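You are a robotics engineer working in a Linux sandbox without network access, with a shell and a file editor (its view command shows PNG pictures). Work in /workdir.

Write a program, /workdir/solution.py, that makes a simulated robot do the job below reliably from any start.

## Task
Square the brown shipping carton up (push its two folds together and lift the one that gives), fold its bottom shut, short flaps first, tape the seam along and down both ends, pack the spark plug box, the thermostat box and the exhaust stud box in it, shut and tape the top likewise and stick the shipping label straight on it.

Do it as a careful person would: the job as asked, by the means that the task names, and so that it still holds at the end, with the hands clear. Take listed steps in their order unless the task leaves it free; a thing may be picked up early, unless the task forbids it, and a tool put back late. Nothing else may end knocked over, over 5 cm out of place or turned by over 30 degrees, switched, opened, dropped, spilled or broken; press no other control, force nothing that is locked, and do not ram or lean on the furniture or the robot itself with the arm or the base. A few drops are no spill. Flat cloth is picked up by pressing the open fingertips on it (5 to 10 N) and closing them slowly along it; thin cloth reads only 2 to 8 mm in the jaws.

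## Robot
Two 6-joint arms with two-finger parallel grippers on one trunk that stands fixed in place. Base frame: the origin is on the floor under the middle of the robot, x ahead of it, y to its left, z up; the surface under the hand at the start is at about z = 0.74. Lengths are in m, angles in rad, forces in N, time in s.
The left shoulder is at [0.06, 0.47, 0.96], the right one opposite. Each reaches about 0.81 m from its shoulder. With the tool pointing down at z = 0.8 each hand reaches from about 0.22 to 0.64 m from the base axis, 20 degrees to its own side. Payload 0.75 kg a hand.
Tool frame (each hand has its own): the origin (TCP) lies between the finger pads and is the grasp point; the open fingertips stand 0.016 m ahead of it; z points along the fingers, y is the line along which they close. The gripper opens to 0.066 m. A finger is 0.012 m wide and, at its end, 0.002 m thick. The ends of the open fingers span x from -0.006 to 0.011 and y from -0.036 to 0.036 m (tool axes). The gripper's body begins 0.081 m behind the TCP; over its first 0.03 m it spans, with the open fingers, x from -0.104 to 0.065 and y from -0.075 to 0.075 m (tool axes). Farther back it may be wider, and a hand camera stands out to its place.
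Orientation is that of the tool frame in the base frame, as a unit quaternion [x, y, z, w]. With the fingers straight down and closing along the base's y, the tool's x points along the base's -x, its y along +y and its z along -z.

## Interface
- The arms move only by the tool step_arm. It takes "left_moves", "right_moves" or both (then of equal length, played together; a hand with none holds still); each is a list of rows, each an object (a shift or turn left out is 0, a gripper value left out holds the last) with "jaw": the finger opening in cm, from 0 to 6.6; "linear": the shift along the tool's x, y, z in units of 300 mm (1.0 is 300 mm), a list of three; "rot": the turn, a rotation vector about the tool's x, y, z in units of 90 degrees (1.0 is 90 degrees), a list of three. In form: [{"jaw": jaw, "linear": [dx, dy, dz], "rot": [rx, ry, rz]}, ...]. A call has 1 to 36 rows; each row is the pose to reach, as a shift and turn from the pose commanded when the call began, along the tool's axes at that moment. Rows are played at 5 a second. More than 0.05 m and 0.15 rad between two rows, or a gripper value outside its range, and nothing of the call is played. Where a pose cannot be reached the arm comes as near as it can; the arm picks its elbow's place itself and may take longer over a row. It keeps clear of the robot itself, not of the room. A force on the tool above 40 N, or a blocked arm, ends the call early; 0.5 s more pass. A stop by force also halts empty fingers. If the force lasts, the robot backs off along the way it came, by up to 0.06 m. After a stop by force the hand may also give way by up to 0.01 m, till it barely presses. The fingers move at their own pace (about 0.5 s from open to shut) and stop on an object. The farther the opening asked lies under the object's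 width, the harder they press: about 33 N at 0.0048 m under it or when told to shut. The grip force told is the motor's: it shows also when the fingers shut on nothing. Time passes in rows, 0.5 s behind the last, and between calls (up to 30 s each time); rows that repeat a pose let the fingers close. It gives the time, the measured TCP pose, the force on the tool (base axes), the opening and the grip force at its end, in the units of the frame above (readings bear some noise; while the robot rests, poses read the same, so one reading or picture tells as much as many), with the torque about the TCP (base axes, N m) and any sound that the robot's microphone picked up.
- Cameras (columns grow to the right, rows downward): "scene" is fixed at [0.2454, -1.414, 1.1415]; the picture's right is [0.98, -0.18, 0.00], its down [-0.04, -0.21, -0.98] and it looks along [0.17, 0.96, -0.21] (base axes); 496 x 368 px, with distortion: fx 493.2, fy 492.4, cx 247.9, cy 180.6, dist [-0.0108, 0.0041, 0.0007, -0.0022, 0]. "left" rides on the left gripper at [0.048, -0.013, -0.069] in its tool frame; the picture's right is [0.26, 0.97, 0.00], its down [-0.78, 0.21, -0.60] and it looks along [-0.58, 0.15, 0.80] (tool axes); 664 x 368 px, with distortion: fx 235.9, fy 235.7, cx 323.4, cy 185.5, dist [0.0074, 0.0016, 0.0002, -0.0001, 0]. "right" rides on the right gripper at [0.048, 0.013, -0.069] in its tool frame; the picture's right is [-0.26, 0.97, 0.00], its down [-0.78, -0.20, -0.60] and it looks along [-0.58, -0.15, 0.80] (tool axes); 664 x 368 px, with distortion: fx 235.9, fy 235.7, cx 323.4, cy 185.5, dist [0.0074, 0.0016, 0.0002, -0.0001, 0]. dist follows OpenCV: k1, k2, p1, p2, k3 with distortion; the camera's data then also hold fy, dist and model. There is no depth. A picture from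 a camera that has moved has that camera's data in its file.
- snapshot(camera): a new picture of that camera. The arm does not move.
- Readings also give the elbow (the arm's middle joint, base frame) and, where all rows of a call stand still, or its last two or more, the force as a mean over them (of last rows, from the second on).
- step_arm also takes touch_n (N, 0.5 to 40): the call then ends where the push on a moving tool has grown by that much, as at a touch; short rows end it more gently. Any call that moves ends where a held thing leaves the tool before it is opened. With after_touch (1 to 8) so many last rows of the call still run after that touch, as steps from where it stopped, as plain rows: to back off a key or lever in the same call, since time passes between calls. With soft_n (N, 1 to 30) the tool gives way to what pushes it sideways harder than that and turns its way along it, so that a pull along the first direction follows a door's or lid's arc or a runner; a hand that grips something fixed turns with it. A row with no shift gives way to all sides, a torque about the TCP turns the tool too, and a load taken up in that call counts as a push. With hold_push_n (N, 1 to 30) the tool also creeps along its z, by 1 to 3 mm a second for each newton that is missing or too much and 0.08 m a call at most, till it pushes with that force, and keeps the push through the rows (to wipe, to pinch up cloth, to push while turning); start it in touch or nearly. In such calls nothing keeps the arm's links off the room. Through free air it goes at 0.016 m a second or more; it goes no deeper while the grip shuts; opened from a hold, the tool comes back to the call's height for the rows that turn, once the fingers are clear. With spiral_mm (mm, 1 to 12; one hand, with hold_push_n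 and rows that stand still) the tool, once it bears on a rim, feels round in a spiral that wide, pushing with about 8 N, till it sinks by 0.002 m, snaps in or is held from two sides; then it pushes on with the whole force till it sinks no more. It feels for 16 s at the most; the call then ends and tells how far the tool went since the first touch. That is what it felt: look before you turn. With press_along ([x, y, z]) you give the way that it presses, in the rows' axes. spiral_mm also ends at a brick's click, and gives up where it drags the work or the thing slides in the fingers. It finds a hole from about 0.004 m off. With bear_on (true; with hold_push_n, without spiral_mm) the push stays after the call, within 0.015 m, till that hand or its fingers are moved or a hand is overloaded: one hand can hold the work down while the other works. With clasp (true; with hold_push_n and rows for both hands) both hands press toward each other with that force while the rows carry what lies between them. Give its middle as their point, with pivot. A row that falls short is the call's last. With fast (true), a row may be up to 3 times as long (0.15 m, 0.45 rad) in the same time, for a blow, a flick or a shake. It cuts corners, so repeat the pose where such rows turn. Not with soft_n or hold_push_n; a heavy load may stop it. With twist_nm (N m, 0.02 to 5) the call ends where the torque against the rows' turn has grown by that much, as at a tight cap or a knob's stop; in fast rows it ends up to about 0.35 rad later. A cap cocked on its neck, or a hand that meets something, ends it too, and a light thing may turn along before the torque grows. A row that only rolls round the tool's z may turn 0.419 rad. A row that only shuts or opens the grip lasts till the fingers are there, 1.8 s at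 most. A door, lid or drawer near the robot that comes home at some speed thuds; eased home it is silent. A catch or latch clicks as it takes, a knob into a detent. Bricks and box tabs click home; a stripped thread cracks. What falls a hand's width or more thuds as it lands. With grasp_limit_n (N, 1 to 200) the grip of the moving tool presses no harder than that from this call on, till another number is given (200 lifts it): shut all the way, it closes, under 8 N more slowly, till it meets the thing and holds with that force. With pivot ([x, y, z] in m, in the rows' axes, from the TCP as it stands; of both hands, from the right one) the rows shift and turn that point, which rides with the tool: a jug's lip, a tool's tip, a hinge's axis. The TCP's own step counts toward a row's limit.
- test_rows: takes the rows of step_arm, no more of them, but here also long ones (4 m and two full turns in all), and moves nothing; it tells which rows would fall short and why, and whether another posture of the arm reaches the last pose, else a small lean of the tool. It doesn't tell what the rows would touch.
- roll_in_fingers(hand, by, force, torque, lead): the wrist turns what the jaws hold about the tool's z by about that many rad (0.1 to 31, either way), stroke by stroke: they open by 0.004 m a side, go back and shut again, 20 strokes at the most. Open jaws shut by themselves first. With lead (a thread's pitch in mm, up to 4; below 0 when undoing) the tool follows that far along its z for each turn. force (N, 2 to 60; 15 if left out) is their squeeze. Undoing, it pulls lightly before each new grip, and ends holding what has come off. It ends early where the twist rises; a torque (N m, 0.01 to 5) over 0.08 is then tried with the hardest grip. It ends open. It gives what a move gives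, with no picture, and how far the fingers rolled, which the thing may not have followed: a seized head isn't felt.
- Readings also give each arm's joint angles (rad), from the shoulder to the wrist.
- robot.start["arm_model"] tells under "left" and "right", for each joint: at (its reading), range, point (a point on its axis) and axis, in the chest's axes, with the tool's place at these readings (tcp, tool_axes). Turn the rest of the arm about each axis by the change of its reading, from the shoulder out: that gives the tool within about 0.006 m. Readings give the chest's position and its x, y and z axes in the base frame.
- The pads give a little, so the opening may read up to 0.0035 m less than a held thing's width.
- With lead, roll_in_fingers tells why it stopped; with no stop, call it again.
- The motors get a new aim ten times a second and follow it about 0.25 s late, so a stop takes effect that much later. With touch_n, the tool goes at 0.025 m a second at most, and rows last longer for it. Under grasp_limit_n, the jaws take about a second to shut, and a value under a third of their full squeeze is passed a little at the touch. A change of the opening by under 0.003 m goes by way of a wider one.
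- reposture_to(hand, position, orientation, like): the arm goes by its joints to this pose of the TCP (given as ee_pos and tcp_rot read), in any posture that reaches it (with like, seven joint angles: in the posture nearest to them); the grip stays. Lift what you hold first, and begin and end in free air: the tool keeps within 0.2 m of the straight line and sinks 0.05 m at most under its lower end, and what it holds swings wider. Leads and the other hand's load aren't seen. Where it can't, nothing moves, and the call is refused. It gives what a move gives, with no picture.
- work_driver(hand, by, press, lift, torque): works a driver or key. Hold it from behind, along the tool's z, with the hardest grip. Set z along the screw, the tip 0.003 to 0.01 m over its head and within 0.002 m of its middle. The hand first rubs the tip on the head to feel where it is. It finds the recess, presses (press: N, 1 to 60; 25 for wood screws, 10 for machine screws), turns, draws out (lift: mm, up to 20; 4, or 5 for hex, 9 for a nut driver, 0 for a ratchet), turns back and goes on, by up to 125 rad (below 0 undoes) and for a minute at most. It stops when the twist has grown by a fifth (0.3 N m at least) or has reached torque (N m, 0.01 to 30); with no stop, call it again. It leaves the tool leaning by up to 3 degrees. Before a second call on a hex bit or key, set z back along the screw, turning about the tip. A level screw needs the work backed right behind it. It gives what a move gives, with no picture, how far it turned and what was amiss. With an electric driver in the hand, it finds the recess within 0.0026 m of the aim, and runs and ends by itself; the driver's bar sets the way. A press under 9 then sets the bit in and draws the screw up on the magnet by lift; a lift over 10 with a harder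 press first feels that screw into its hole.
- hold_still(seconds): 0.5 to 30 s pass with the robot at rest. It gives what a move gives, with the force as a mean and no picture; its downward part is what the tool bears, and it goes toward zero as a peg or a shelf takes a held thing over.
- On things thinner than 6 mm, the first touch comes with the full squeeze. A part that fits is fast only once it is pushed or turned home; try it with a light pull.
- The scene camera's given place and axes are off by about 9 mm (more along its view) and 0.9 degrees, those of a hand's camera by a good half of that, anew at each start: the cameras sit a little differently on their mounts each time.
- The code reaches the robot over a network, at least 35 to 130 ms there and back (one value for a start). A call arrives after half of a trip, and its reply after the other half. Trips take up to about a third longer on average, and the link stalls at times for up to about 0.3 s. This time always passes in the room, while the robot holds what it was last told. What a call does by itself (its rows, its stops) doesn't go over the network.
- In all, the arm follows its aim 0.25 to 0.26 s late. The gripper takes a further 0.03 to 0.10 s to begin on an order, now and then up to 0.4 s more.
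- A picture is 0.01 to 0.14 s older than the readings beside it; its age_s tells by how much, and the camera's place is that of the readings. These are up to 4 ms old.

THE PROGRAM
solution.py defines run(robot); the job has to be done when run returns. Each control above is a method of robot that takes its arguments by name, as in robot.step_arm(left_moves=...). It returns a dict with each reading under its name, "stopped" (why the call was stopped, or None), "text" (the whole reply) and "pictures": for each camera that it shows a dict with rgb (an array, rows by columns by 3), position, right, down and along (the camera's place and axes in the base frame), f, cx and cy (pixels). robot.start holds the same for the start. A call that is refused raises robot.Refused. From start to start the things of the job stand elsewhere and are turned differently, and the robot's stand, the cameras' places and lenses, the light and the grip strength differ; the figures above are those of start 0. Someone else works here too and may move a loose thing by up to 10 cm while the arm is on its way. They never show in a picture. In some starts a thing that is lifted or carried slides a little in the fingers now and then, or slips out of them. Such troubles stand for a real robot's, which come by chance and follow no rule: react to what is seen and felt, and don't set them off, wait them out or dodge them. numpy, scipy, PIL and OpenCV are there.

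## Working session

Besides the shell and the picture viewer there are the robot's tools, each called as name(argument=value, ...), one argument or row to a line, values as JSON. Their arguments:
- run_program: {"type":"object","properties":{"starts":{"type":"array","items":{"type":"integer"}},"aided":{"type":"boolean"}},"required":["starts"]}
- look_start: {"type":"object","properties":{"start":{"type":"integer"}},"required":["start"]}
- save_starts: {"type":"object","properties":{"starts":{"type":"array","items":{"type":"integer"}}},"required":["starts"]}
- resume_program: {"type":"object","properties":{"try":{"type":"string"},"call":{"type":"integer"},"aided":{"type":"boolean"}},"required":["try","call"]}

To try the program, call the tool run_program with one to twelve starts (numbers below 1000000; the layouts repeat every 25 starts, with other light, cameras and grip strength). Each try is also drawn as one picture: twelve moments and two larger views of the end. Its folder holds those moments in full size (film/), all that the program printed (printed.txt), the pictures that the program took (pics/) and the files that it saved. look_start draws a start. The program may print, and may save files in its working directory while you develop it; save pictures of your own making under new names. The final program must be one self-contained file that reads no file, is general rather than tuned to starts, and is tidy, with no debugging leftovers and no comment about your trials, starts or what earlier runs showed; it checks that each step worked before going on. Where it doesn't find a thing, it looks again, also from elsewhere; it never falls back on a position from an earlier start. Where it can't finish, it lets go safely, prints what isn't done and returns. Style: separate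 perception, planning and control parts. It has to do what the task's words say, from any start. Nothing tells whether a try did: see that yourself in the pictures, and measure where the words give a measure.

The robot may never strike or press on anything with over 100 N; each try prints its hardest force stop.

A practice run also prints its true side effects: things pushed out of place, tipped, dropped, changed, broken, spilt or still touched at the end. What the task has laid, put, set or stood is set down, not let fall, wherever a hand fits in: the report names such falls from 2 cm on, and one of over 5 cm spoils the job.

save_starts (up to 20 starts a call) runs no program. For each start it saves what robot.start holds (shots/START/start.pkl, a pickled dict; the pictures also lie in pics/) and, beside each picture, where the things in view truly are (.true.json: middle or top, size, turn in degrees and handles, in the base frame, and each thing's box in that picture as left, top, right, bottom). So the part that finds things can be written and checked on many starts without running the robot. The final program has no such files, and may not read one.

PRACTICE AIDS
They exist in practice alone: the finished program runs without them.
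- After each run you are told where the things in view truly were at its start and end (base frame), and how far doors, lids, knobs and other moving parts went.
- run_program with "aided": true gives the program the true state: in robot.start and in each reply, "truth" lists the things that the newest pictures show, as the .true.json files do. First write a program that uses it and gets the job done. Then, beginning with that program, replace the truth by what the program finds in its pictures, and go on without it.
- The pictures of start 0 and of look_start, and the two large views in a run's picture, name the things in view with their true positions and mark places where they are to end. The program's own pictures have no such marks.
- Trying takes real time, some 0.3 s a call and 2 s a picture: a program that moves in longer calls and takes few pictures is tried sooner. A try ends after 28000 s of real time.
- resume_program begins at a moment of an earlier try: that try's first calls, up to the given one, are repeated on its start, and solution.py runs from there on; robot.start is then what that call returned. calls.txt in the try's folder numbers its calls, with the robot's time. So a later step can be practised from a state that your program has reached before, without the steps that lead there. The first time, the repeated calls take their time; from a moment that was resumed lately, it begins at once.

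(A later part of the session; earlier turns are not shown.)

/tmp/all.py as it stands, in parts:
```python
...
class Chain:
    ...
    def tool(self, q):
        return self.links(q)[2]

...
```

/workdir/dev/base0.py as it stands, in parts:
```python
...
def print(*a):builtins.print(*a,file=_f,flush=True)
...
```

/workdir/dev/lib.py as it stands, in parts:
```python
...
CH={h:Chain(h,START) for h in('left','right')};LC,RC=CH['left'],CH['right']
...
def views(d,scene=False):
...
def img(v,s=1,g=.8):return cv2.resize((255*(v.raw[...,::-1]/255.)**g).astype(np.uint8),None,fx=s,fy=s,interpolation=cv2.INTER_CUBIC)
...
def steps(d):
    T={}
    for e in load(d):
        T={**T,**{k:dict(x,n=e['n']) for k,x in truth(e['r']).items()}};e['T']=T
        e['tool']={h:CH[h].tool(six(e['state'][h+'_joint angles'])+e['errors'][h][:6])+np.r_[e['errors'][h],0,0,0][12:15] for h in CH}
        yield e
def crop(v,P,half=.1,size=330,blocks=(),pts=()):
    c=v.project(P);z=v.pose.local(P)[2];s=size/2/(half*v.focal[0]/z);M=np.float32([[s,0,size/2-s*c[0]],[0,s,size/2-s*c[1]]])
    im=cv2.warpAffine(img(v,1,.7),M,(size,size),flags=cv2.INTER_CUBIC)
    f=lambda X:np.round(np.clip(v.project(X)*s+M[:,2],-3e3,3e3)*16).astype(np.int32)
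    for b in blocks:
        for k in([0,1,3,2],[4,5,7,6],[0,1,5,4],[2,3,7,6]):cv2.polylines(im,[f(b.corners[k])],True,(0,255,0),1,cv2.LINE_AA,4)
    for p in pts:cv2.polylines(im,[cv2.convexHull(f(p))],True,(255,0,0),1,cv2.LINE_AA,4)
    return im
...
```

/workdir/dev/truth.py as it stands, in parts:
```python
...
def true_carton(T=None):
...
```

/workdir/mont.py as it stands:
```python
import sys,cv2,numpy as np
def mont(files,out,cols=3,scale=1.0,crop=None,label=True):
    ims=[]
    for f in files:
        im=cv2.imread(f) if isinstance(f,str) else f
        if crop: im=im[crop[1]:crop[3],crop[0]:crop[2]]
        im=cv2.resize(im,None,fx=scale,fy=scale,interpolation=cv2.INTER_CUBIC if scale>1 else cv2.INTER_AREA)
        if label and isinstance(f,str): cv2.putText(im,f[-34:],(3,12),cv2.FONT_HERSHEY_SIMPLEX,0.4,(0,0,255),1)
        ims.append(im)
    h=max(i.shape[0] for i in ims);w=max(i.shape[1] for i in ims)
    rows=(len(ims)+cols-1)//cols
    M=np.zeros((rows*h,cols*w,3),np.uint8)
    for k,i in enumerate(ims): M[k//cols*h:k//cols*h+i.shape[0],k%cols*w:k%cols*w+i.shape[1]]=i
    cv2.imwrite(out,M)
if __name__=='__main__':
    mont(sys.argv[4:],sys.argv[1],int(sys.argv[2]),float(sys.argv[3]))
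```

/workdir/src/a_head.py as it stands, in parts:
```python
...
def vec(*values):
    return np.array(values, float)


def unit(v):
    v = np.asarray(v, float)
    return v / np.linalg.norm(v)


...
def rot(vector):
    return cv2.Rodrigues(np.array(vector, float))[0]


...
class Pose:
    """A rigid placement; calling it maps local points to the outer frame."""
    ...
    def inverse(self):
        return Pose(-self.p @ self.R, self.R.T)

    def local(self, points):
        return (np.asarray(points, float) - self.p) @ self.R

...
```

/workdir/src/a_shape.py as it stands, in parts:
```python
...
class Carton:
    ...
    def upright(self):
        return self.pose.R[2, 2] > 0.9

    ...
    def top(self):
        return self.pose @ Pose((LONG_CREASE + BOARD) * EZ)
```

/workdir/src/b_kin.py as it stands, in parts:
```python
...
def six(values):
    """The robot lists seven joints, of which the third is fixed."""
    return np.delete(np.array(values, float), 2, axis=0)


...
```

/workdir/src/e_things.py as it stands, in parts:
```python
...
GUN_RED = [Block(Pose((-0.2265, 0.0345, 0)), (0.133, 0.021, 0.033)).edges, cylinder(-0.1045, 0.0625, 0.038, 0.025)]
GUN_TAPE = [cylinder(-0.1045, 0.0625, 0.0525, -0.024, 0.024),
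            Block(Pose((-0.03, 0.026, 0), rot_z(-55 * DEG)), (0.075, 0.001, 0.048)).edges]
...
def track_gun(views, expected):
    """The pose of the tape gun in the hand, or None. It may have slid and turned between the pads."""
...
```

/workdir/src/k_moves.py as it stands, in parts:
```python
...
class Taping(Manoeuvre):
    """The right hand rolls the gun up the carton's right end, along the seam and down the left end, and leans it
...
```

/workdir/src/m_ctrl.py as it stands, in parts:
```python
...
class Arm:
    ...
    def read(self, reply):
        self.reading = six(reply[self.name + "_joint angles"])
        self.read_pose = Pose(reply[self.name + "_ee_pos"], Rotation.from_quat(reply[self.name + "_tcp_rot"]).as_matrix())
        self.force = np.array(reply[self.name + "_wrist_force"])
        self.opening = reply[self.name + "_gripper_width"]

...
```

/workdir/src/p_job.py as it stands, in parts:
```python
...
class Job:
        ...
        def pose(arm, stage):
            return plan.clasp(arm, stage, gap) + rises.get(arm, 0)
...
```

```bash
cd /workdir; ls runs/042*; grep -n "def tape" -A75 dev/old3.py | cut -c1-220 | head -100
```

```text
calls.txt
film
film.png
log.pkl
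out.txt
pics
printed.txt
solution.py
138:def tapeA(J):
139-    c=J.control;L,R=J.arms;S=J.S
140-    def left(x,z):return S@Pose(vec(x,0,z)-pointing(0,42*DEG)@vec(.011,0,.016),pointing(0,42*DEG))
141-    go({L:[left(-.06,.075),left(-.06,0)]},within=.002);c.look(L)
142-    c.move({L:left(-.06,0)},SLOW);c.grip({L:.04});BIAS.clear();push({L:lambda s:left(-.06,-.003)},3);trep('held')
143-    c.travel({R:gunat(.133,-.066,16)},SLOW,within=.002);trep('ready')
144-    for p in((.100,-.056,13),(.100,-.003,13),(.105,.012,15),(.100,.018,15),(.090,.014,15),(.085,-.005,15),(.01,-.006,15)):
145-        c.move({R:gunat(*p)},CREEP);trep(p)
146-    scene();c.look(L)
147-    def left(z):return S@tips_at(vec(-.07,.062,z),pointing(-45*DEG,30*DEG,180*DEG))
148-    c.move({L:L.aim+.02*EZ-.03*L.aim.R[:,2]},SLOW);J.K.flaps[0]=90*DEG;go({L:[left(.02),left(0)]},jaws={L:.002},within=.002);BIAS.clear();push({L:lambda s:left(.02-.02*s)},3);trep('side');scene()
149-    for p in((-.04,-.006,28),(-.09,-.006,50)):c.move({R:gunat(*p)},SLOW);trep(p)
150-    scene()
151:def tapeB(J):
152-    c=J.control;L,R=J.arms
153-    for p in((-.115,-.006,57),(-.126,0,60),(-.116,-.006,63),(-.106,-.012,65),(-.106,-.024,66),(-.106,-.036,66),(-.106,-.048,66)):
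154-        c.move({R:gunat(*p)},CREEP);trep(p)
155-        if p[1]<-.03:scene()
156:def tapeC(J):
157-    c=J.control;L,R=J.arms
158-    for p in((-.106,-.05,58),(-.106,-.052,50),(-.106,-.055,42),(-.16,-.06,42)):
159-        c.move({R:gunat(*p)},CREEP);trep(p)
160-def ends(J):
161-    c=J.control;L,R=J.arms;S=J.S
162-    c.move({R:gunat(-.16,.04,28)});c.move({L:L.aim+.02*EZ});gunback(J)
163-    go({L:viewpoint(L.chain,S((-.11,0,-.04)),.2,pointing(S.yaw,60*DEG)),R:viewpoint(R.chain,S((.11,0,-.04)),.2,pointing(S.yaw+np.pi-.4,65*DEG))});c.look(L);c.look(R)
164-def label1(J):
165-    c=J.control;L,R=J.arms;t=SPY.T['shipping label'];note(t);F=J.F=Pose(t['centre'],rot_z((t['yaw']+90)*DEG))
166-    def at(x,z=0,dip=14):return F@Pose(vec(x,0,z)-pointing(0,dip*DEG,90*DEG)@FINGERTIP,pointing(0,dip*DEG,90*DEG))
167-    go({L:[at(-.08,.008),at(-.035)],R:viewpoint(R.chain,F((-.04,0,0)),.33,pointing(55*DEG,45*DEG))},jaws={L:.03},within=.002);c.look(L);c.look(R)
168-    c.travel({L:at(-.035)},SLOW,within=.001);c.look(L);c.look(R)
169-    c.grip({L:0});note(L.opening);c.look(L);c.look(R);note(SPY.T['shipping label'])
170-    for p in((-.045,.003),(-.075,.01),(-.12,.02),(-.15,.05)):
171-        c.move({L:at(*p)},CREEP)
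172-    scene()
173-def label2(J):
174-    c=J.control;L,R=J.arms;scene();K=K_(J);S=Pose(K.pose.p+(LONG_CREASE+BOARD)*EZ,rot_z(K.pose.yaw))@Pose((0,.039,0))
175-    def at(x,z,dip=21):return S@tips_at(vec(x,0,z),pointing(0,dip*DEG,90*DEG))
176-    def rt(x,z):return S@tips_at(vec(x,0,z+.003),pointing(np.pi,60*DEG))
177-    def rep(t):
178-        scene();l=SPY.T['shipping label'];note(t,(S.local(l['centre'])*1e3).round(),l['yaw']+90-S.yaw/DEG,l['tilt'],l['foot_top_z'],(S.local(R.pose(FINGERTIP))*1e3).round(),R.force,TK().pose.p-K.pose.p)
179-    go({L:[at(-.022,.06),at(-.035,.005)],R:[rt(.1,.08),rt(-.04,0)]},BRISK,jaws={R:.045},within=.001);c.look(R);c.look(L);rep('hover')
180-    c.move({L:at(-.022,.045)},CREEP);rep('touch')
181-    c.move({L:[at(-.031,.025),at(-.035,.008)]},CREEP);rep('low');c.look(R)
182-    c.travel({R:rt(.035,.015)},within=.002);c.move({R:rt(.035,-.002)},CREEP);rep('pressed')
183-    c.move({R:rt(.01,-.002)},CREEP);rep('wiped')
184-    c.move({L:at(-.035,.012)},CREEP,jaws={L:.008});rep('open');c.move({L:at(-.07,.016)},CREEP);rep('out');c.move({L:at(-.15,.04)});rep('away')
185-    c.move({R:rt(-.044,-.002)},CREEP);rep('wiped');c.move({R:[rt(-.044,.02),rt(.1,.08)]});c.look(R);rep('done')
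```

```bash
cd /workdir; cut -c1-200 runs/042*/out.txt | grep -n "^\[[0-9]* [0-9]*s\] (\|held\|ready\|side" | head -50; grep -n "def trep" -A8 dev/old3.py | cut -c1-300; cat > /tmp/a.py <<'E'
exec(open('/workdir/dev/lib.py').read())
ims=[]
for d,a,b in(('047_start13',169,184),('047_start2',172,187)):
    V=[v for v in views(d) if a<=v.n<=b];print([(v.n,v.chain.name) for v in V])
    ims.append(np.vstack([img(v) for v in V]))
cv2.imwrite('/workdir/v/a.png',np.hstack(ims))
E
OMP_NUM_THREADS=1 python3 /tmp/a.py
```

```text
10:[432 669s] held K [0 -0 -0] true [156 15 -48] lean [16 4] Fr [-1 7 -7]
11:[435 673s] ready K [0 -0 -0] true [132 0 -65] lean [16 0] Fr [-2 2 -7]
12:[436 675s] (0.1, -0.056, 13) K [-2 1 -0] true [123 -4 -57] lean [16 0] Fr [7 3 -11]
14:[437 681s] (0.1, -0.003, 13) K [-2 1 -0] true [119 -2 1] lean [17 1] Fr [6 2 -10]
15:[438 682s] (0.105, 0.012, 15) K [-2 1 -0] true [108 -2 11] lean [15 1] Fr [2 3 -14]
16:[439 683s] (0.1, 0.018, 15) K [-2 1 -0] true [106 -3 17] lean [16 1] Fr [1 3 -14]
17:[440 685s] (0.09, 0.014, 15) K [-2 1 -0] true [95 -7 10] lean [16 -0] Fr [2 1 3]
18:[441 687s] (0.085, -0.005, 15) K [-2 1 -0] true [91 -0 8] lean [16 1] Fr [-1 1 15]
20:[442 691s] (0.01, -0.006, 15) K [-2 1 -0] true [22 0 8] lean [17 0] Fr [9 -10 7]
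22:[451 703s] side K [-3 1 -0] true [20 0 8] lean [17 -0] Fr [5 -5 5]
24:[453 706s] (-0.04, -0.006, 28) K [-3 1 -0] true [-26 2 9] lean [31 -0] Fr [11 -8 4]
26:[454 708s] (-0.09, -0.006, 50) K [-3 1 -0] true [-77 -4 9] lean [55 -1] Fr [16 -9 2]
30:[457 712s] (-0.115, -0.006, 57) K [-3 1 -0] true [-103 -5 8] lean [62 -2] Fr [19 -10 2]
31:[458 714s] (-0.126, 0, 60) K [-3 1 -0] true [-127 -7 -8] lean [59 -2] Fr [23 -11 -3]
33:[459 716s] (-0.116, -0.006, 63) K [-3 1 -0] true [-126 -7 -19] lean [60 -1] Fr [-8 3 1]
35:[460 718s] (-0.106, -0.012, 65) K [-2 1 -0] true [-126 -10 -34] lean [58 -1] Fr [-10 1 1]
37:[461 719s] (-0.106, -0.024, 66) K [-2 1 -0] true [-127 -10 -45] lean [59 -2] Fr [11 -9 0]
39:[462 720s] (-0.106, -0.036, 66) K [-2 1 -0] true [-127 -10 -58] lean [59 -2] Fr [-9 1 2]
41:[464 722s] (-0.106, -0.048, 66) K [-2 1 -1] true [-125 -10 -69] lean [59 -2] Fr [-7 1 1]
44:[467 726s] (-0.106, -0.05, 58) K [-2 1 -1] true [-127 -4 -54] lean [51 -1] Fr [-22 10 -11]
46:[468 728s] (-0.106, -0.052, 50) K [-2 1 -1] true [-128 -6 -56] lean [43 -1] Fr [-23 13 -10]
47:[469 731s] (-0.106, -0.055, 42) K [-2 1 -1] true [-131 -4 -56] lean [35 -1] Fr [-20 9 -8]
48:[470 734s] (-0.16, -0.06, 42) K [-2 1 -1] true [-175 -5 -74] lean [36 -2] Fr [20 -10 -2]
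127:def trep(t):
128-    J=JOB;L,R=J.arms;K=TK();G=true_gun();S=Pose(K.pose.p+(LONG_CREASE+BOARD)*EZ,K.pose.R);u=G.R[:,0]@S.R
129-    note(t,'K',(J.S.local(S.p)*1e3).round(),'true',(S.local(G.p)*1e3).round(),'lean',(np.arcsin(u[:2])/DEG).round(),'Fr',(R.force@S.R).round())
130-def gunpick(J):
131-    c=J.control;L,R=J.arms;scene();K=K_(J);J.S=Pose(K.pose.p+(LONG_CREASE+BOARD)*EZ,rot_z(K.pose.yaw));J.grip=GRIP
132-    go({R:Pose((.42,-.49,1.0),pointing(0,100*DEG)),L:rest_pose(L.chain)},jaws={R:.04,L:.066});c.look(R);g=SPY.T['red tape gun']
133-    G=J.G=on_table(*g['centre'][:2],g['yaw']*DEG,.029)@Pose((.1425,-.053,0));P=G@GRIP
134-    go({R:R.reach(P-.06*P.R[:,2],-1)});c.look(R);c.travel({R:P},SLOW,within=.001);c.grip({R:0});c.look(R)
135-    c.move({R:R.aim+.06*EZ},SLOW);R.load=GUN.at(GRIP.inverse());c.look(R)
[(170, 'right'), (183, 'left'), (184, 'right')]
[(173, 'right'), (186, 'left'), (187, 'right')]
```

View /workdir/v/a.png

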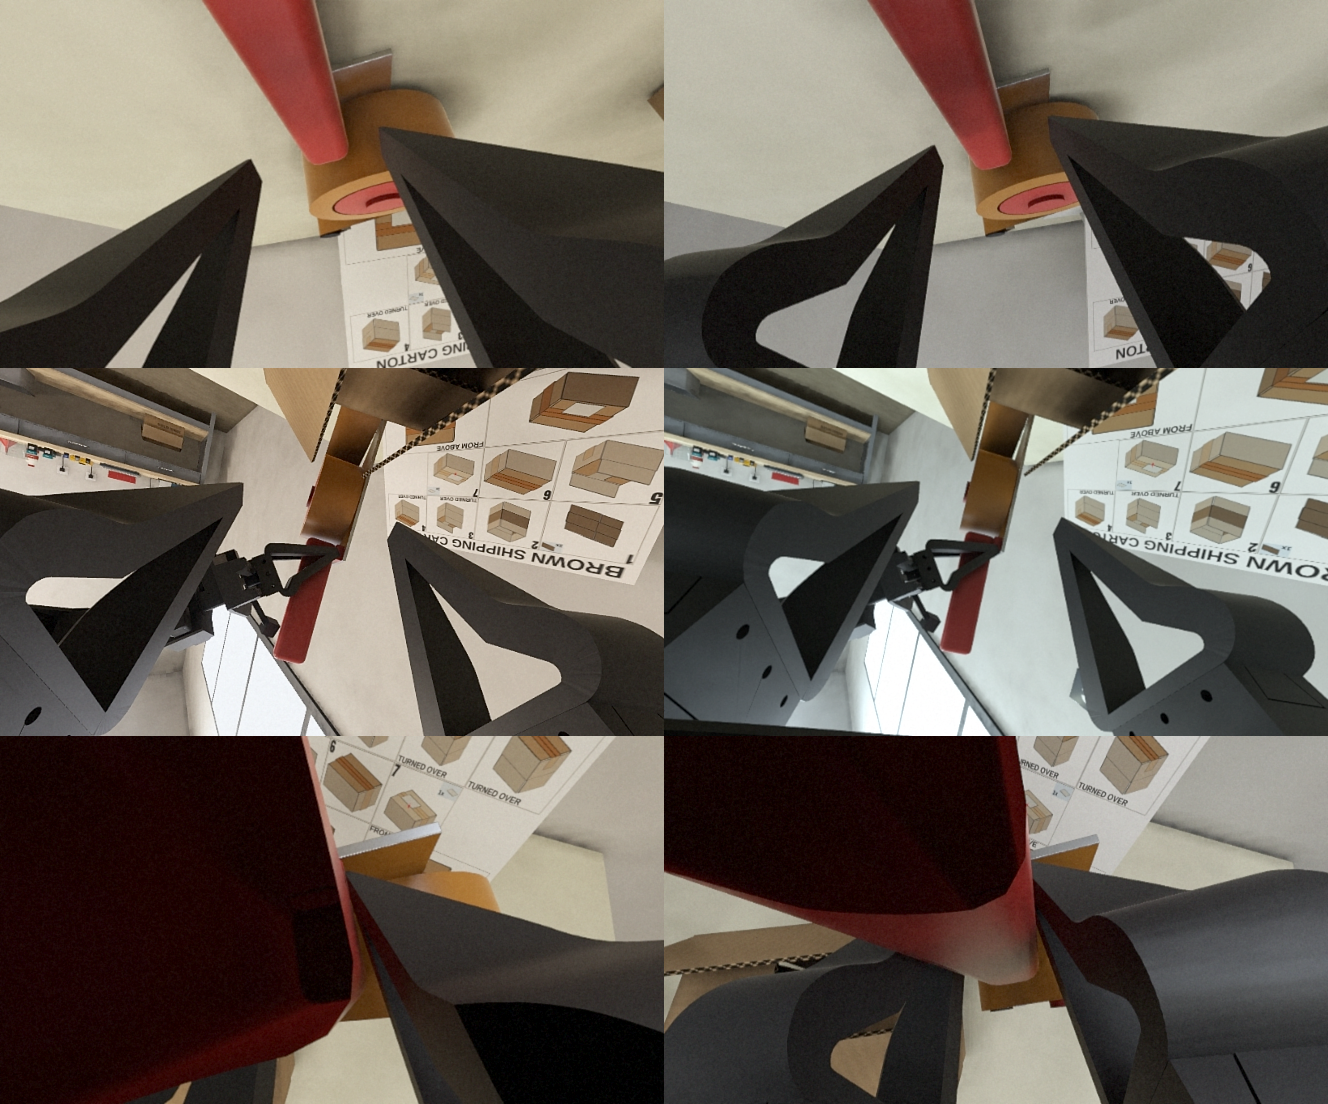

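```bash
cd /workdir; grep -h "swing" runs/047_start19/out.txt runs/047_start2/out.txt | cut -c1-150; cat > /tmp/a.py <<'E'
exec(open('/workdir/dev/lib.py').read())
def hgun(T,P):
    g=T['red tape gun'];c,h=np.array(g['centre']),np.array(g['handles'][0]);a=P.R@unit((.0934,.017,0));b=unit(c-h)
    RR=rot(np.cross(a,b))@P.R;return Pose((c+h)/2-RR@vec(-.1425-.0467,.053-.0085,0),RR)
ims=[]
for d,ns in(('047_start13',[183]),('047_start2',[186,396]),('047_start19',[221])):
    for v in [v for v in views(d) if v.n in ns]:
        c=v.chains['right'];E=c.tool(six(v.state['right_joint angles'])+c.errors[:6])@Taping.GRIP.inverse()
        G=track_gun([v],E);T=hgun(v.T,E);print(d,v.n,(E.local(T.p)*1e3).round(),G and (E.local(G.p)*1e3).round())
        ims.append(crop(v,T((-.13,.03,0)),.19,500,pts=[T(p) for p in GUN_RED+GUN_TAPE]))
cv2.imwrite('/workdir/v/a.png',np.hstack([i[:,100:400] for i in ims]))
for d,a,b in(('047_start2',192,216),('042',425,459)):
  for e in steps(d):
    if a<=e['n']<=b and e['kind']!='snapshot':
        K=upright(true_carton(e['T']));o=[]
        for h in CH:
            A=CH[h].tool(e['aim'][h])+np.r_[e['errors'][h],0,0,0][12:15];P=e['tool'][h]
            if h=='right':A,P=A@Taping.GRIP.inverse(),P@Taping.GRIP.inverse()
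            o+=[h[0],(K.top.local(P.p)*1e3).round(),'lag',((A.p-P.p)@K.top.R*1e3).round(),np.round(e['state'][h+'_wrist_force']@K.top.R)]
        print(e['n'],(K.pose.p*1e3).round()[:2],*o)
E
OMP_NUM_THREADS=1 python3 /tmp/a.py
```

```text
[168 288s] swing 90 (383,-4,866 -72) t0 sk87 fl -2,86,-2,87 l lag -6,5,-15 F 4,-5,13 r lag 2,-5,-7 F -16,-12,2
[171 293s] swing 158 (380,0,867 -71) t0 sk90 fl -2,151,-1,150 l lag -6,8,-13 F 14,-20,1 r lag 12,-13,1 F 13,24,-1
[172 296s] swing 70 (382,1,866 -70) t0 sk87 fl -1,88,-1,85 l lag -5,-1,-4 F 10,-11,-1 r lag 1,-1,4 F 13,11,-2
[184 310s] swing 0 (382,1,866 -70) t0 sk87 fl 0,88,0,85 l lag -1,-1,2 F 20,-11,0 r lag 2,0,0 F -7,-14,-2
[185 313s] swing 100 (386,3,866 -69) t0 sk90 fl 88,90,86,90 l lag -4,1,-10 F 4,1,8 r lag 3,-3,-7 F -3,2,11
[186 316s] swing 40 (386,0,866 -68) t0 sk90 fl 44,86,43,86 l lag 1,1,-2 F -11,9,-1 r lag -3,1,1 F 8,18,0
[301 537s] swing -100 (379,-5,793 -67) t0 sk91 fl -101,0,-101,0 l lag 4,9,-8 F 2,-5,9 r lag -6,-3,-7 F 5,3,9
[302 539s] swing -30 (378,-4,793 -66) t0 sk91 fl -53,0,-51,0 l lag 1,0,4 F 14,-12,-4 r lag 0,-1,0 F -11,-10,0
[377 653s] swing 90 (380,-4,792 -66) t0 sk91 fl -53,86,-51,88 l lag -12,2,-10 F 3,-2,9 r lag 4,-4,-3 F -16,-9,4
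[380 657s] swing 158 (379,-2,793 -66) t0 sk91 fl -53,151,-51,150 l lag -10,3,-10 F 5,-10,-8 r lag 9,-9,-3 F -11,-1,4
[381 661s] swing 70 (379,-2,792 -66) t0 sk91 fl -53,83,-51,82 l lag -6,-1,-6 F 10,-13,-3 r lag 1,2,3 F 15,13,-5
[392 676s] swing 0 (383,2,792 -67) t0 sk91 fl -7,83,-1,82 l lag -6,-3,-14 F 15,-6,3 r lag -2,-2,-19 F -8,-14,15
[393 678s] TROUBLE stopped in row 7 (right hand): the force on the tool passed its limit at 40 N (the readings are from after the stop); the commanded
[403 693s] swing 0 (382,6,792 -65) t0 sk90 fl 6,83,4,82 l lag 3,1,4 F 16,-10,-4 r lag 0,1,1 F -5,-14,0
[404 695s] TROUBLE stopped in row 7 (right hand): the force on the tool passed its limit at 40 N (the readings are from after the stop); the commanded
[414 710s] swing 0 (394,23,792 -65) t0 sk90 fl 6,83,6,82 l lag 3,1,8 F 17,-8,-5 r lag 0,0,0 F -6,-14,-1
[415 712s] TROUBLE stopped in row 7 (right hand): the force on the tool passed its limit at 40 N (the readings are from after the stop); the commanded
[133 224s] swing 90 (365,18,866 -80) t0 sk89 fl -2,86,-2,82 l lag 1,8,-9 F 8,-12,2 r lag -1,-3,-8 F 14,16,4
[136 228s] swing 158 (364,20,867 -79) t0 sk89 fl -2,150,-2,151 l lag 0,9,-8 F 12,-17,0 r lag 7,-9,-3 F -5,4,-8
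[137 231s] swing 70 (365,21,866 -78) t0 sk88 fl -1,83,-1,85 l lag -1,0,-1 F 11,-13,-1 r lag 2,-2,0 F 15,17,2
[149 246s] swing 0 (364,21,866 -77) t0 sk88 fl -1,83,-1,85 l lag -1,-1,2 F 20,-12,-1 r lag 1,-1,-6 F -5,-17,-3
[150 248s] swing 100 (363,24,866 -77) t0 sk89 fl 87,90,87,90 l lag -6,-1,-9 F 5,0,8 r lag 4,-3,-10 F -1,8,11
[151 250s] swing 40 (364,21,866 -77) t0 sk90 fl 43,86,43,86 l lag 2,1,3 F -12,9,-1 r lag 0,3,2 F 7,19,0
[266 466s] swing -100 (362,13,793 -77) t0 sk92 fl -105,0,-100,0 l lag 2,8,-10 F 1,-5,9 r lag -4,-2,-8 F 6,6,9
[267 468s] swing -30 (362,15,793 -76) t0 sk92 fl -54,0,-51,0 l lag -2,-2,3 F 16,-12,-3 r lag 2,1,4 F -10,-14,0
[347 588s] swing 90 (366,10,792 -76) t0 sk92 fl -53,87,-51,82 l lag -6,5,-10 F 6,-4,9 r lag 4,-3,-2 F -8,-4,4
[350 593s] swing 158 (366,11,793 -76) t0 sk92 fl -53,152,-51,148 l lag -3,7,-7 F -8,5,-1 r lag 9,-8,0 F -5,3,-4
[351 596s] swing 70 (367,11,792 -75) t0 sk92 fl -53,82,-51,83 l lag -2,0,0 F 10,-13,-4 r lag 3,1,10 F 15,17,-4
[362 610s] swing 0 (371,15,792 -77) t0 sk92 fl -1,82,-2,83 l lag -5,-3,0 F 18,-8,-2 r lag -3,-2,-14 F -5,-14,13
[363 613s] swing 100 (371,13,792 -77) t0 sk90 fl 90,90,88,90 l lag -5,-1,-6 F 3,1,8 r lag -3,0,-6 F 0,6,10
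[364 615s] swing 40 (371,13,792 -77) t0 sk90 fl 38,86,40,86 l lag 1,1,-3 F -13,8,1 r lag -1,1,2 F 8,20,-3
047_start13 183 [  0.  -2. -17.] None
047_start2 186 [ 6. -3. -0.] None
047_start2 396 [ 5. -4. -1.] None
047_start19 221 [ 2. -2. -3.] None
192 [ 379. -173.] l [-59.   5.  31.] lag [ -4.  -2. -14.] [ 1.  1. 10.] r [160.   6. -37.] lag [ 2. -5. -6.] [ 0.  6. -6.]
193 [ 378. -173.] l [-63.   2.  17.] lag [ -4.  -0. -15.] [ 8. -1. 13.] r [159.   7. -36.] lag [ 2. -6. -7.] [ 0.  5. -6.]
194 [ 378. -173.] l [-64.   2.  16.] lag [ -4.   1. -14.] [ 9. -1. 13.] r [159.   7. -36.] lag [ 2. -6. -7.] [-0.  5. -6.]
195 [ 379. -173.] l [-64.   4.  17.] lag [ -3.  -0. -14.] [-15.  -1.   6.] r [159.   7. -36.] lag [ 2. -6. -7.] [-0.  6. -6.]
196 [ 379. -173.] l [-63.   5.  17.] lag [ -4.  -1. -14.] [-13.  -0.   6.] r [135.  -1. -57.] lag [-1. -3. -0.] [  5. -10.  -5.]
197 [ 379. -173.] l [-63.   5.  17.] lag [ -4.  -1. -15.] [-13.  -1.   5.] r [130.  -5. -60.] lag [4. 1. 3.] [-2. 17. -3.]
198 [ 379. -173.] l [-63.   5.  17.] lag [ -4.  -1. -15.] [-13.  -1.   7.] r [136.  -5. -57.] lag [-2.  1.  0.] [  1.   5. -11.]
199 [ 372. -158.] l [-47.   4.  17.] lag [ -4.  -1. -15.] [-8. -1.  7.] r [124.  -9. -48.] lag [-7.  3.  1.] [  5.   2. -14.]
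200 [ 372. -158.] l [-47.   4.  17.] lag [ -4.  -1. -15.] [-7. -1.  7.] r [124.  -9.  -3.] lag [-7.  3.  2.] [  2.   1. -15.]
201 [ 372. -158.] l [-46.   4.  18.] lag [ -5.  -1. -15.] [-5.  1.  7.] r [123.  -7.  14.] lag [-1.  2.  1.] [  1.   3. -15.]
202 [ 372. -158.] l [-46.   4.  18.] lag [ -5.  -1. -15.] [-6. -0.  8.] r [116.  -7.  19.] lag [0. 1. 2.] [  3.  -3. -13.]
203 [ 372. -158.] l [-46.   4.  18.] lag [ -5.  -1. -15.] [-5.  0.  8.] r [105.  -6.  18.] lag [ 1.  1. -1.] [ 3. -1. -2.]
204 [ 372. -158.] l [-47.   4.  16.] lag [ -5.  -1. -14.] [-4. -1.  8.] r [106.   2.  14.] lag [ -4.  -7. -17.] [-1.  5. 17.]
205 [ 372. -158.] l [-46.   4.  17.] lag [ -5.  -1. -14.] [-4.  0.  8.] r [37.  4. 15.] lag [-10.  -9. -18.] [10. -8.  4.]
206 [ 372. -158.] l [-74.   5.  43.] lag [ 0. -1.  0.] [18.  1. -3.] r [36.  3. 14.] lag [ -9.  -8. -18.] [ 9. -8.  5.]
207 [ 372. -158.] l [-63.  76.  22.] lag [ 1. -1.  5.] [-7. -3.  3.] r [35.  4. 15.] lag [ -8.  -9. -19.] [ 6. -5.  6.]
208 [ 372. -158.] l [-63.  76.  28.] lag [ 1. -0. -2.] [12.  3. -6.] r [35.  4. 15.] lag [ -8.  -9. -19.] [ 6. -4.  7.]
209 [ 372. -158.] l [-62.  74.   9.] lag [-0.  2. -3.] [-14.  -5.   5.] r [35.  4. 14.] lag [ -8.  -9. -18.] [ 6. -4.  7.]
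210 [ 372. -158.] l [-62.  76.   9.] lag [-1.  1. -6.] [3. 1. 7.] r [35.  4. 14.] lag [ -8.  -9. -18.] [ 6. -5.  6.]
211 [ 372. -158.] l [-61.  76.  10.] lag [-1.  1. -9.] [2. 1. 9.] r [35.  4. 14.] lag [ -8.  -9. -18.] [ 6. -4.  7.]
212 [ 372. -158.] l [-61.  76.   9.] lag [ -3.   1. -11.] [-3. -1.  9.] r [34.  4. 14.] lag [ -7.  -9. -18.] [ 5. -3.  7.]
213 [ 372. -158.] l [-60.  76.   9.] lag [ -3.   1. -12.] [-3. -0.  9.] r [-12.   3.  12.] lag [-12.  -8. -16.] [13. -9.  0.]
214 [ 372. -158.] l [-60.  76.   9.] lag [ -3.   0. -12.] [-3. -1.  9.] r [-68.  -1.   6.] lag [ -6.  -3. -10.] [ 18. -11.  -0.]
215 [ 372. -158.] l [-60.  76.   8.] lag [ -3.   0. -11.] [-3. -1. 10.] r [-93.   0.   5.] lag [ -6.  -3. -10.] [ 22. -11.  -2.]
216 [ 372. -158.] l [-60.  76.   8.] lag [ -3.   0. -11.] [-3. -1.  9.] r [-107.   -2.    5.] lag [-3. -0. -3.] [ 25. -11.  -4.]
425 [ 361. -171.] l [-64.  -1.  94.] lag [-1.  1.  0.] [ 6.  0. -5.] r [158.   3. -47.] lag [ 2. -3. -3.] [-2.  4. -8.]
427 [ 361. -171.] l [-63.  -2.  31.] lag [ -2.   2. -11.] [ 5. -2. 12.] r [158.   3. -46.] lag [ 2. -3. -4.] [-2.  6. -7.]
428 [ 361. -171.] l [-63.  -2.  28.] lag [-1.  2. -9.] [ 5. -2. 10.] r [158.   4. -45.] lag [ 2. -4. -5.] [-3.  5. -8.]
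429 [ 361. -171.] l [-63.  -2.  26.] lag [-1.  2. -9.] [ 6. -1. 11.] r [158.   4. -46.] lag [ 2. -4. -5.] [-2.  6. -8.]
430 [ 361. -171.] l [-63.   0.  20.] lag [ -3.   2. -12.] [ 5. -2. 12.] r [158.   4. -45.] lag [ 2. -4. -5.] [-2.  6. -7.]
431 [ 361. -171.] l [-64.   1.  19.] lag [ -3.   1. -14.] [ 7. -2. 12.] r [158.   4. -45.] lag [ 2. -4. -5.] [-2.  6. -7.]
432 [ 361. -171.] l [-64.   1.  18.] lag [ -4.  -0. -15.] [ 7. -1. 13.] r [158.   4. -45.] lag [ 2. -4. -6.] [-1.  7. -7.]
433 [ 361. -171.] l [-64.   1.  18.] lag [ -4.  -0. -15.] [ 5. -1. 13.] r [133.  -8. -63.] lag [-0. -2.  1.] [  2. -13.  -3.]
434 [ 361. -171.] l [-64.   1.  17.] lag [ -4.  -0. -15.] [ 4. -2. 14.] r [134. -13. -65.] lag [-1.  3.  3.] [-0. 17. -7.]
435 [ 361. -171.] l [-65.  -0.  17.] lag [ -3.   1. -15.] [ 4. -1. 13.] r [133.  -9. -62.] lag [ 0. -1. -1.] [-2.  2. -7.]
436 [ 360. -168.] l [-62.  -1.  18.] lag [ -4.   1. -15.] [ 4. -1. 13.] r [120. -16. -53.] lag [-17.   3.   1.] [  7.   3. -11.]
437 [ 360. -168.] l [-62.  -1.  18.] lag [ -4.   1. -15.] [ 3. -0. 13.] r [113. -14.   6.] lag [-9.  1. -5.] [  6.   2. -10.]
438 [ 360. -168.] l [-62.  -1.  18.] lag [ -4.   1. -15.] [ 2. -1. 13.] r [107. -16.  16.] lag [1. 2. 0.] [  2.   3. -14.]
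439 [ 360. -168.] l [-62.  -1.  17.] lag [ -3.   1. -14.] [ 1. -1. 13.] r [102. -16.  22.] lag [ 2.  3. -0.] [  1.   3. -14.]
440 [ 360. -168.] l [-62.  -1.  17.] lag [ -3.   1. -14.] [ 2. -0. 12.] r [ 93. -18.  15.] lag [-0.  5.  3.] [2. 1. 3.]
441 [ 360. -168.] l [-62.  -1.  17.] lag [ -3.   1. -14.] [ 2. -0. 13.] r [93. -8. 12.] lag [ -4.  -5. -13.] [-1.  1. 15.]
442 [ 360. -168.] l [-62.  -1.  17.] lag [ -3.   2. -14.] [ 1. -1. 12.] r [21. -5. 12.] lag [ -8.  -7. -14.] [  9. -10.   7.]
445 [ 360. -168.] l [-91.   1.  34.] lag [ 3. -0.  9.] [17. -2. -8.] r [21. -5. 12.] lag [ -7.  -7. -14.] [ 5. -7.  4.]
446 [ 360. -168.] l [-80.  72.  20.] lag [3. 1. 6.] [-5. -3.  4.] r [19. -5. 12.] lag [ -6.  -7. -14.] [ 5. -7.  6.]
447 [ 360. -168.] l [-76.  73.  26.] lag [-1. -0.  1.] [-16.  -6.   4.] r [19. -5. 12.] lag [ -6.  -7. -14.] [ 5. -6.  5.]
448 [ 360. -168.] l [-76.  74.  10.] lag [-1. -1. -4.] [-9. -2.  5.] r [19. -5. 12.] lag [ -6.  -7. -13.] [ 4. -5.  6.]
449 [ 360. -168.] l [-76.  73.  10.] lag [-3. -1. -7.] [11.  4.  5.] r [19. -5. 12.] lag [ -6.  -7. -13.] [ 5. -5.  6.]
450 [ 360. -168.] l [-76.  73.  10.] lag [ -4.  -1. -11.] [11.  3.  8.] r [19. -4. 12.] lag [ -6.  -8. -14.] [ 4. -5.  6.]
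451 [ 360. -168.] l [-75.  73.  10.] lag [ -6.  -1. -14.] [10.  3.  9.] r [19. -4. 12.] lag [ -6.  -8. -14.] [ 5. -5.  5.]
453 [ 360. -168.] l [-76.  73.  10.] lag [ -6.  -1. -14.] [7. 2. 9.] r [-31.  -5.  11.] lag [ -7.  -6. -13.] [11. -8.  4.]
454 [ 360. -168.] l [-76.  73.   9.] lag [ -5.  -1. -14.] [ 5.  1. 10.] r [-85. -11.   5.] lag [-4.  0. -7.] [16. -9.  2.]
456 [ 360. -168.] l [-76.  73.   9.] lag [ -5.  -1. -14.] [ 3.  2. 10.] r [-86. -11.   4.] lag [-3.  1. -6.] [15. -8.  2.]
457 [ 360. -168.] l [-76.  73.   9.] lag [ -5.  -1. -14.] [ 5.  2. 10.] r [-111.  -11.    4.] lag [-4.  1. -6.] [ 19. -10.   2.]
458 [ 360. -168.] l [-76.  73.  11.] lag [ -5.  -1. -15.] [ 3.  1. 10.] r [-128.  -14.   -4.] lag [2. 4. 8.] [ 23. -11.  -3.]
459 [ 360. -168.] l [-76.  73.  11.] lag [ -5.  -1. -15.] [ 3.  1. 10.] r [-125.  -16.  -12.] lag [ 9.  6. 10.] [-8.  3.  1.]
```

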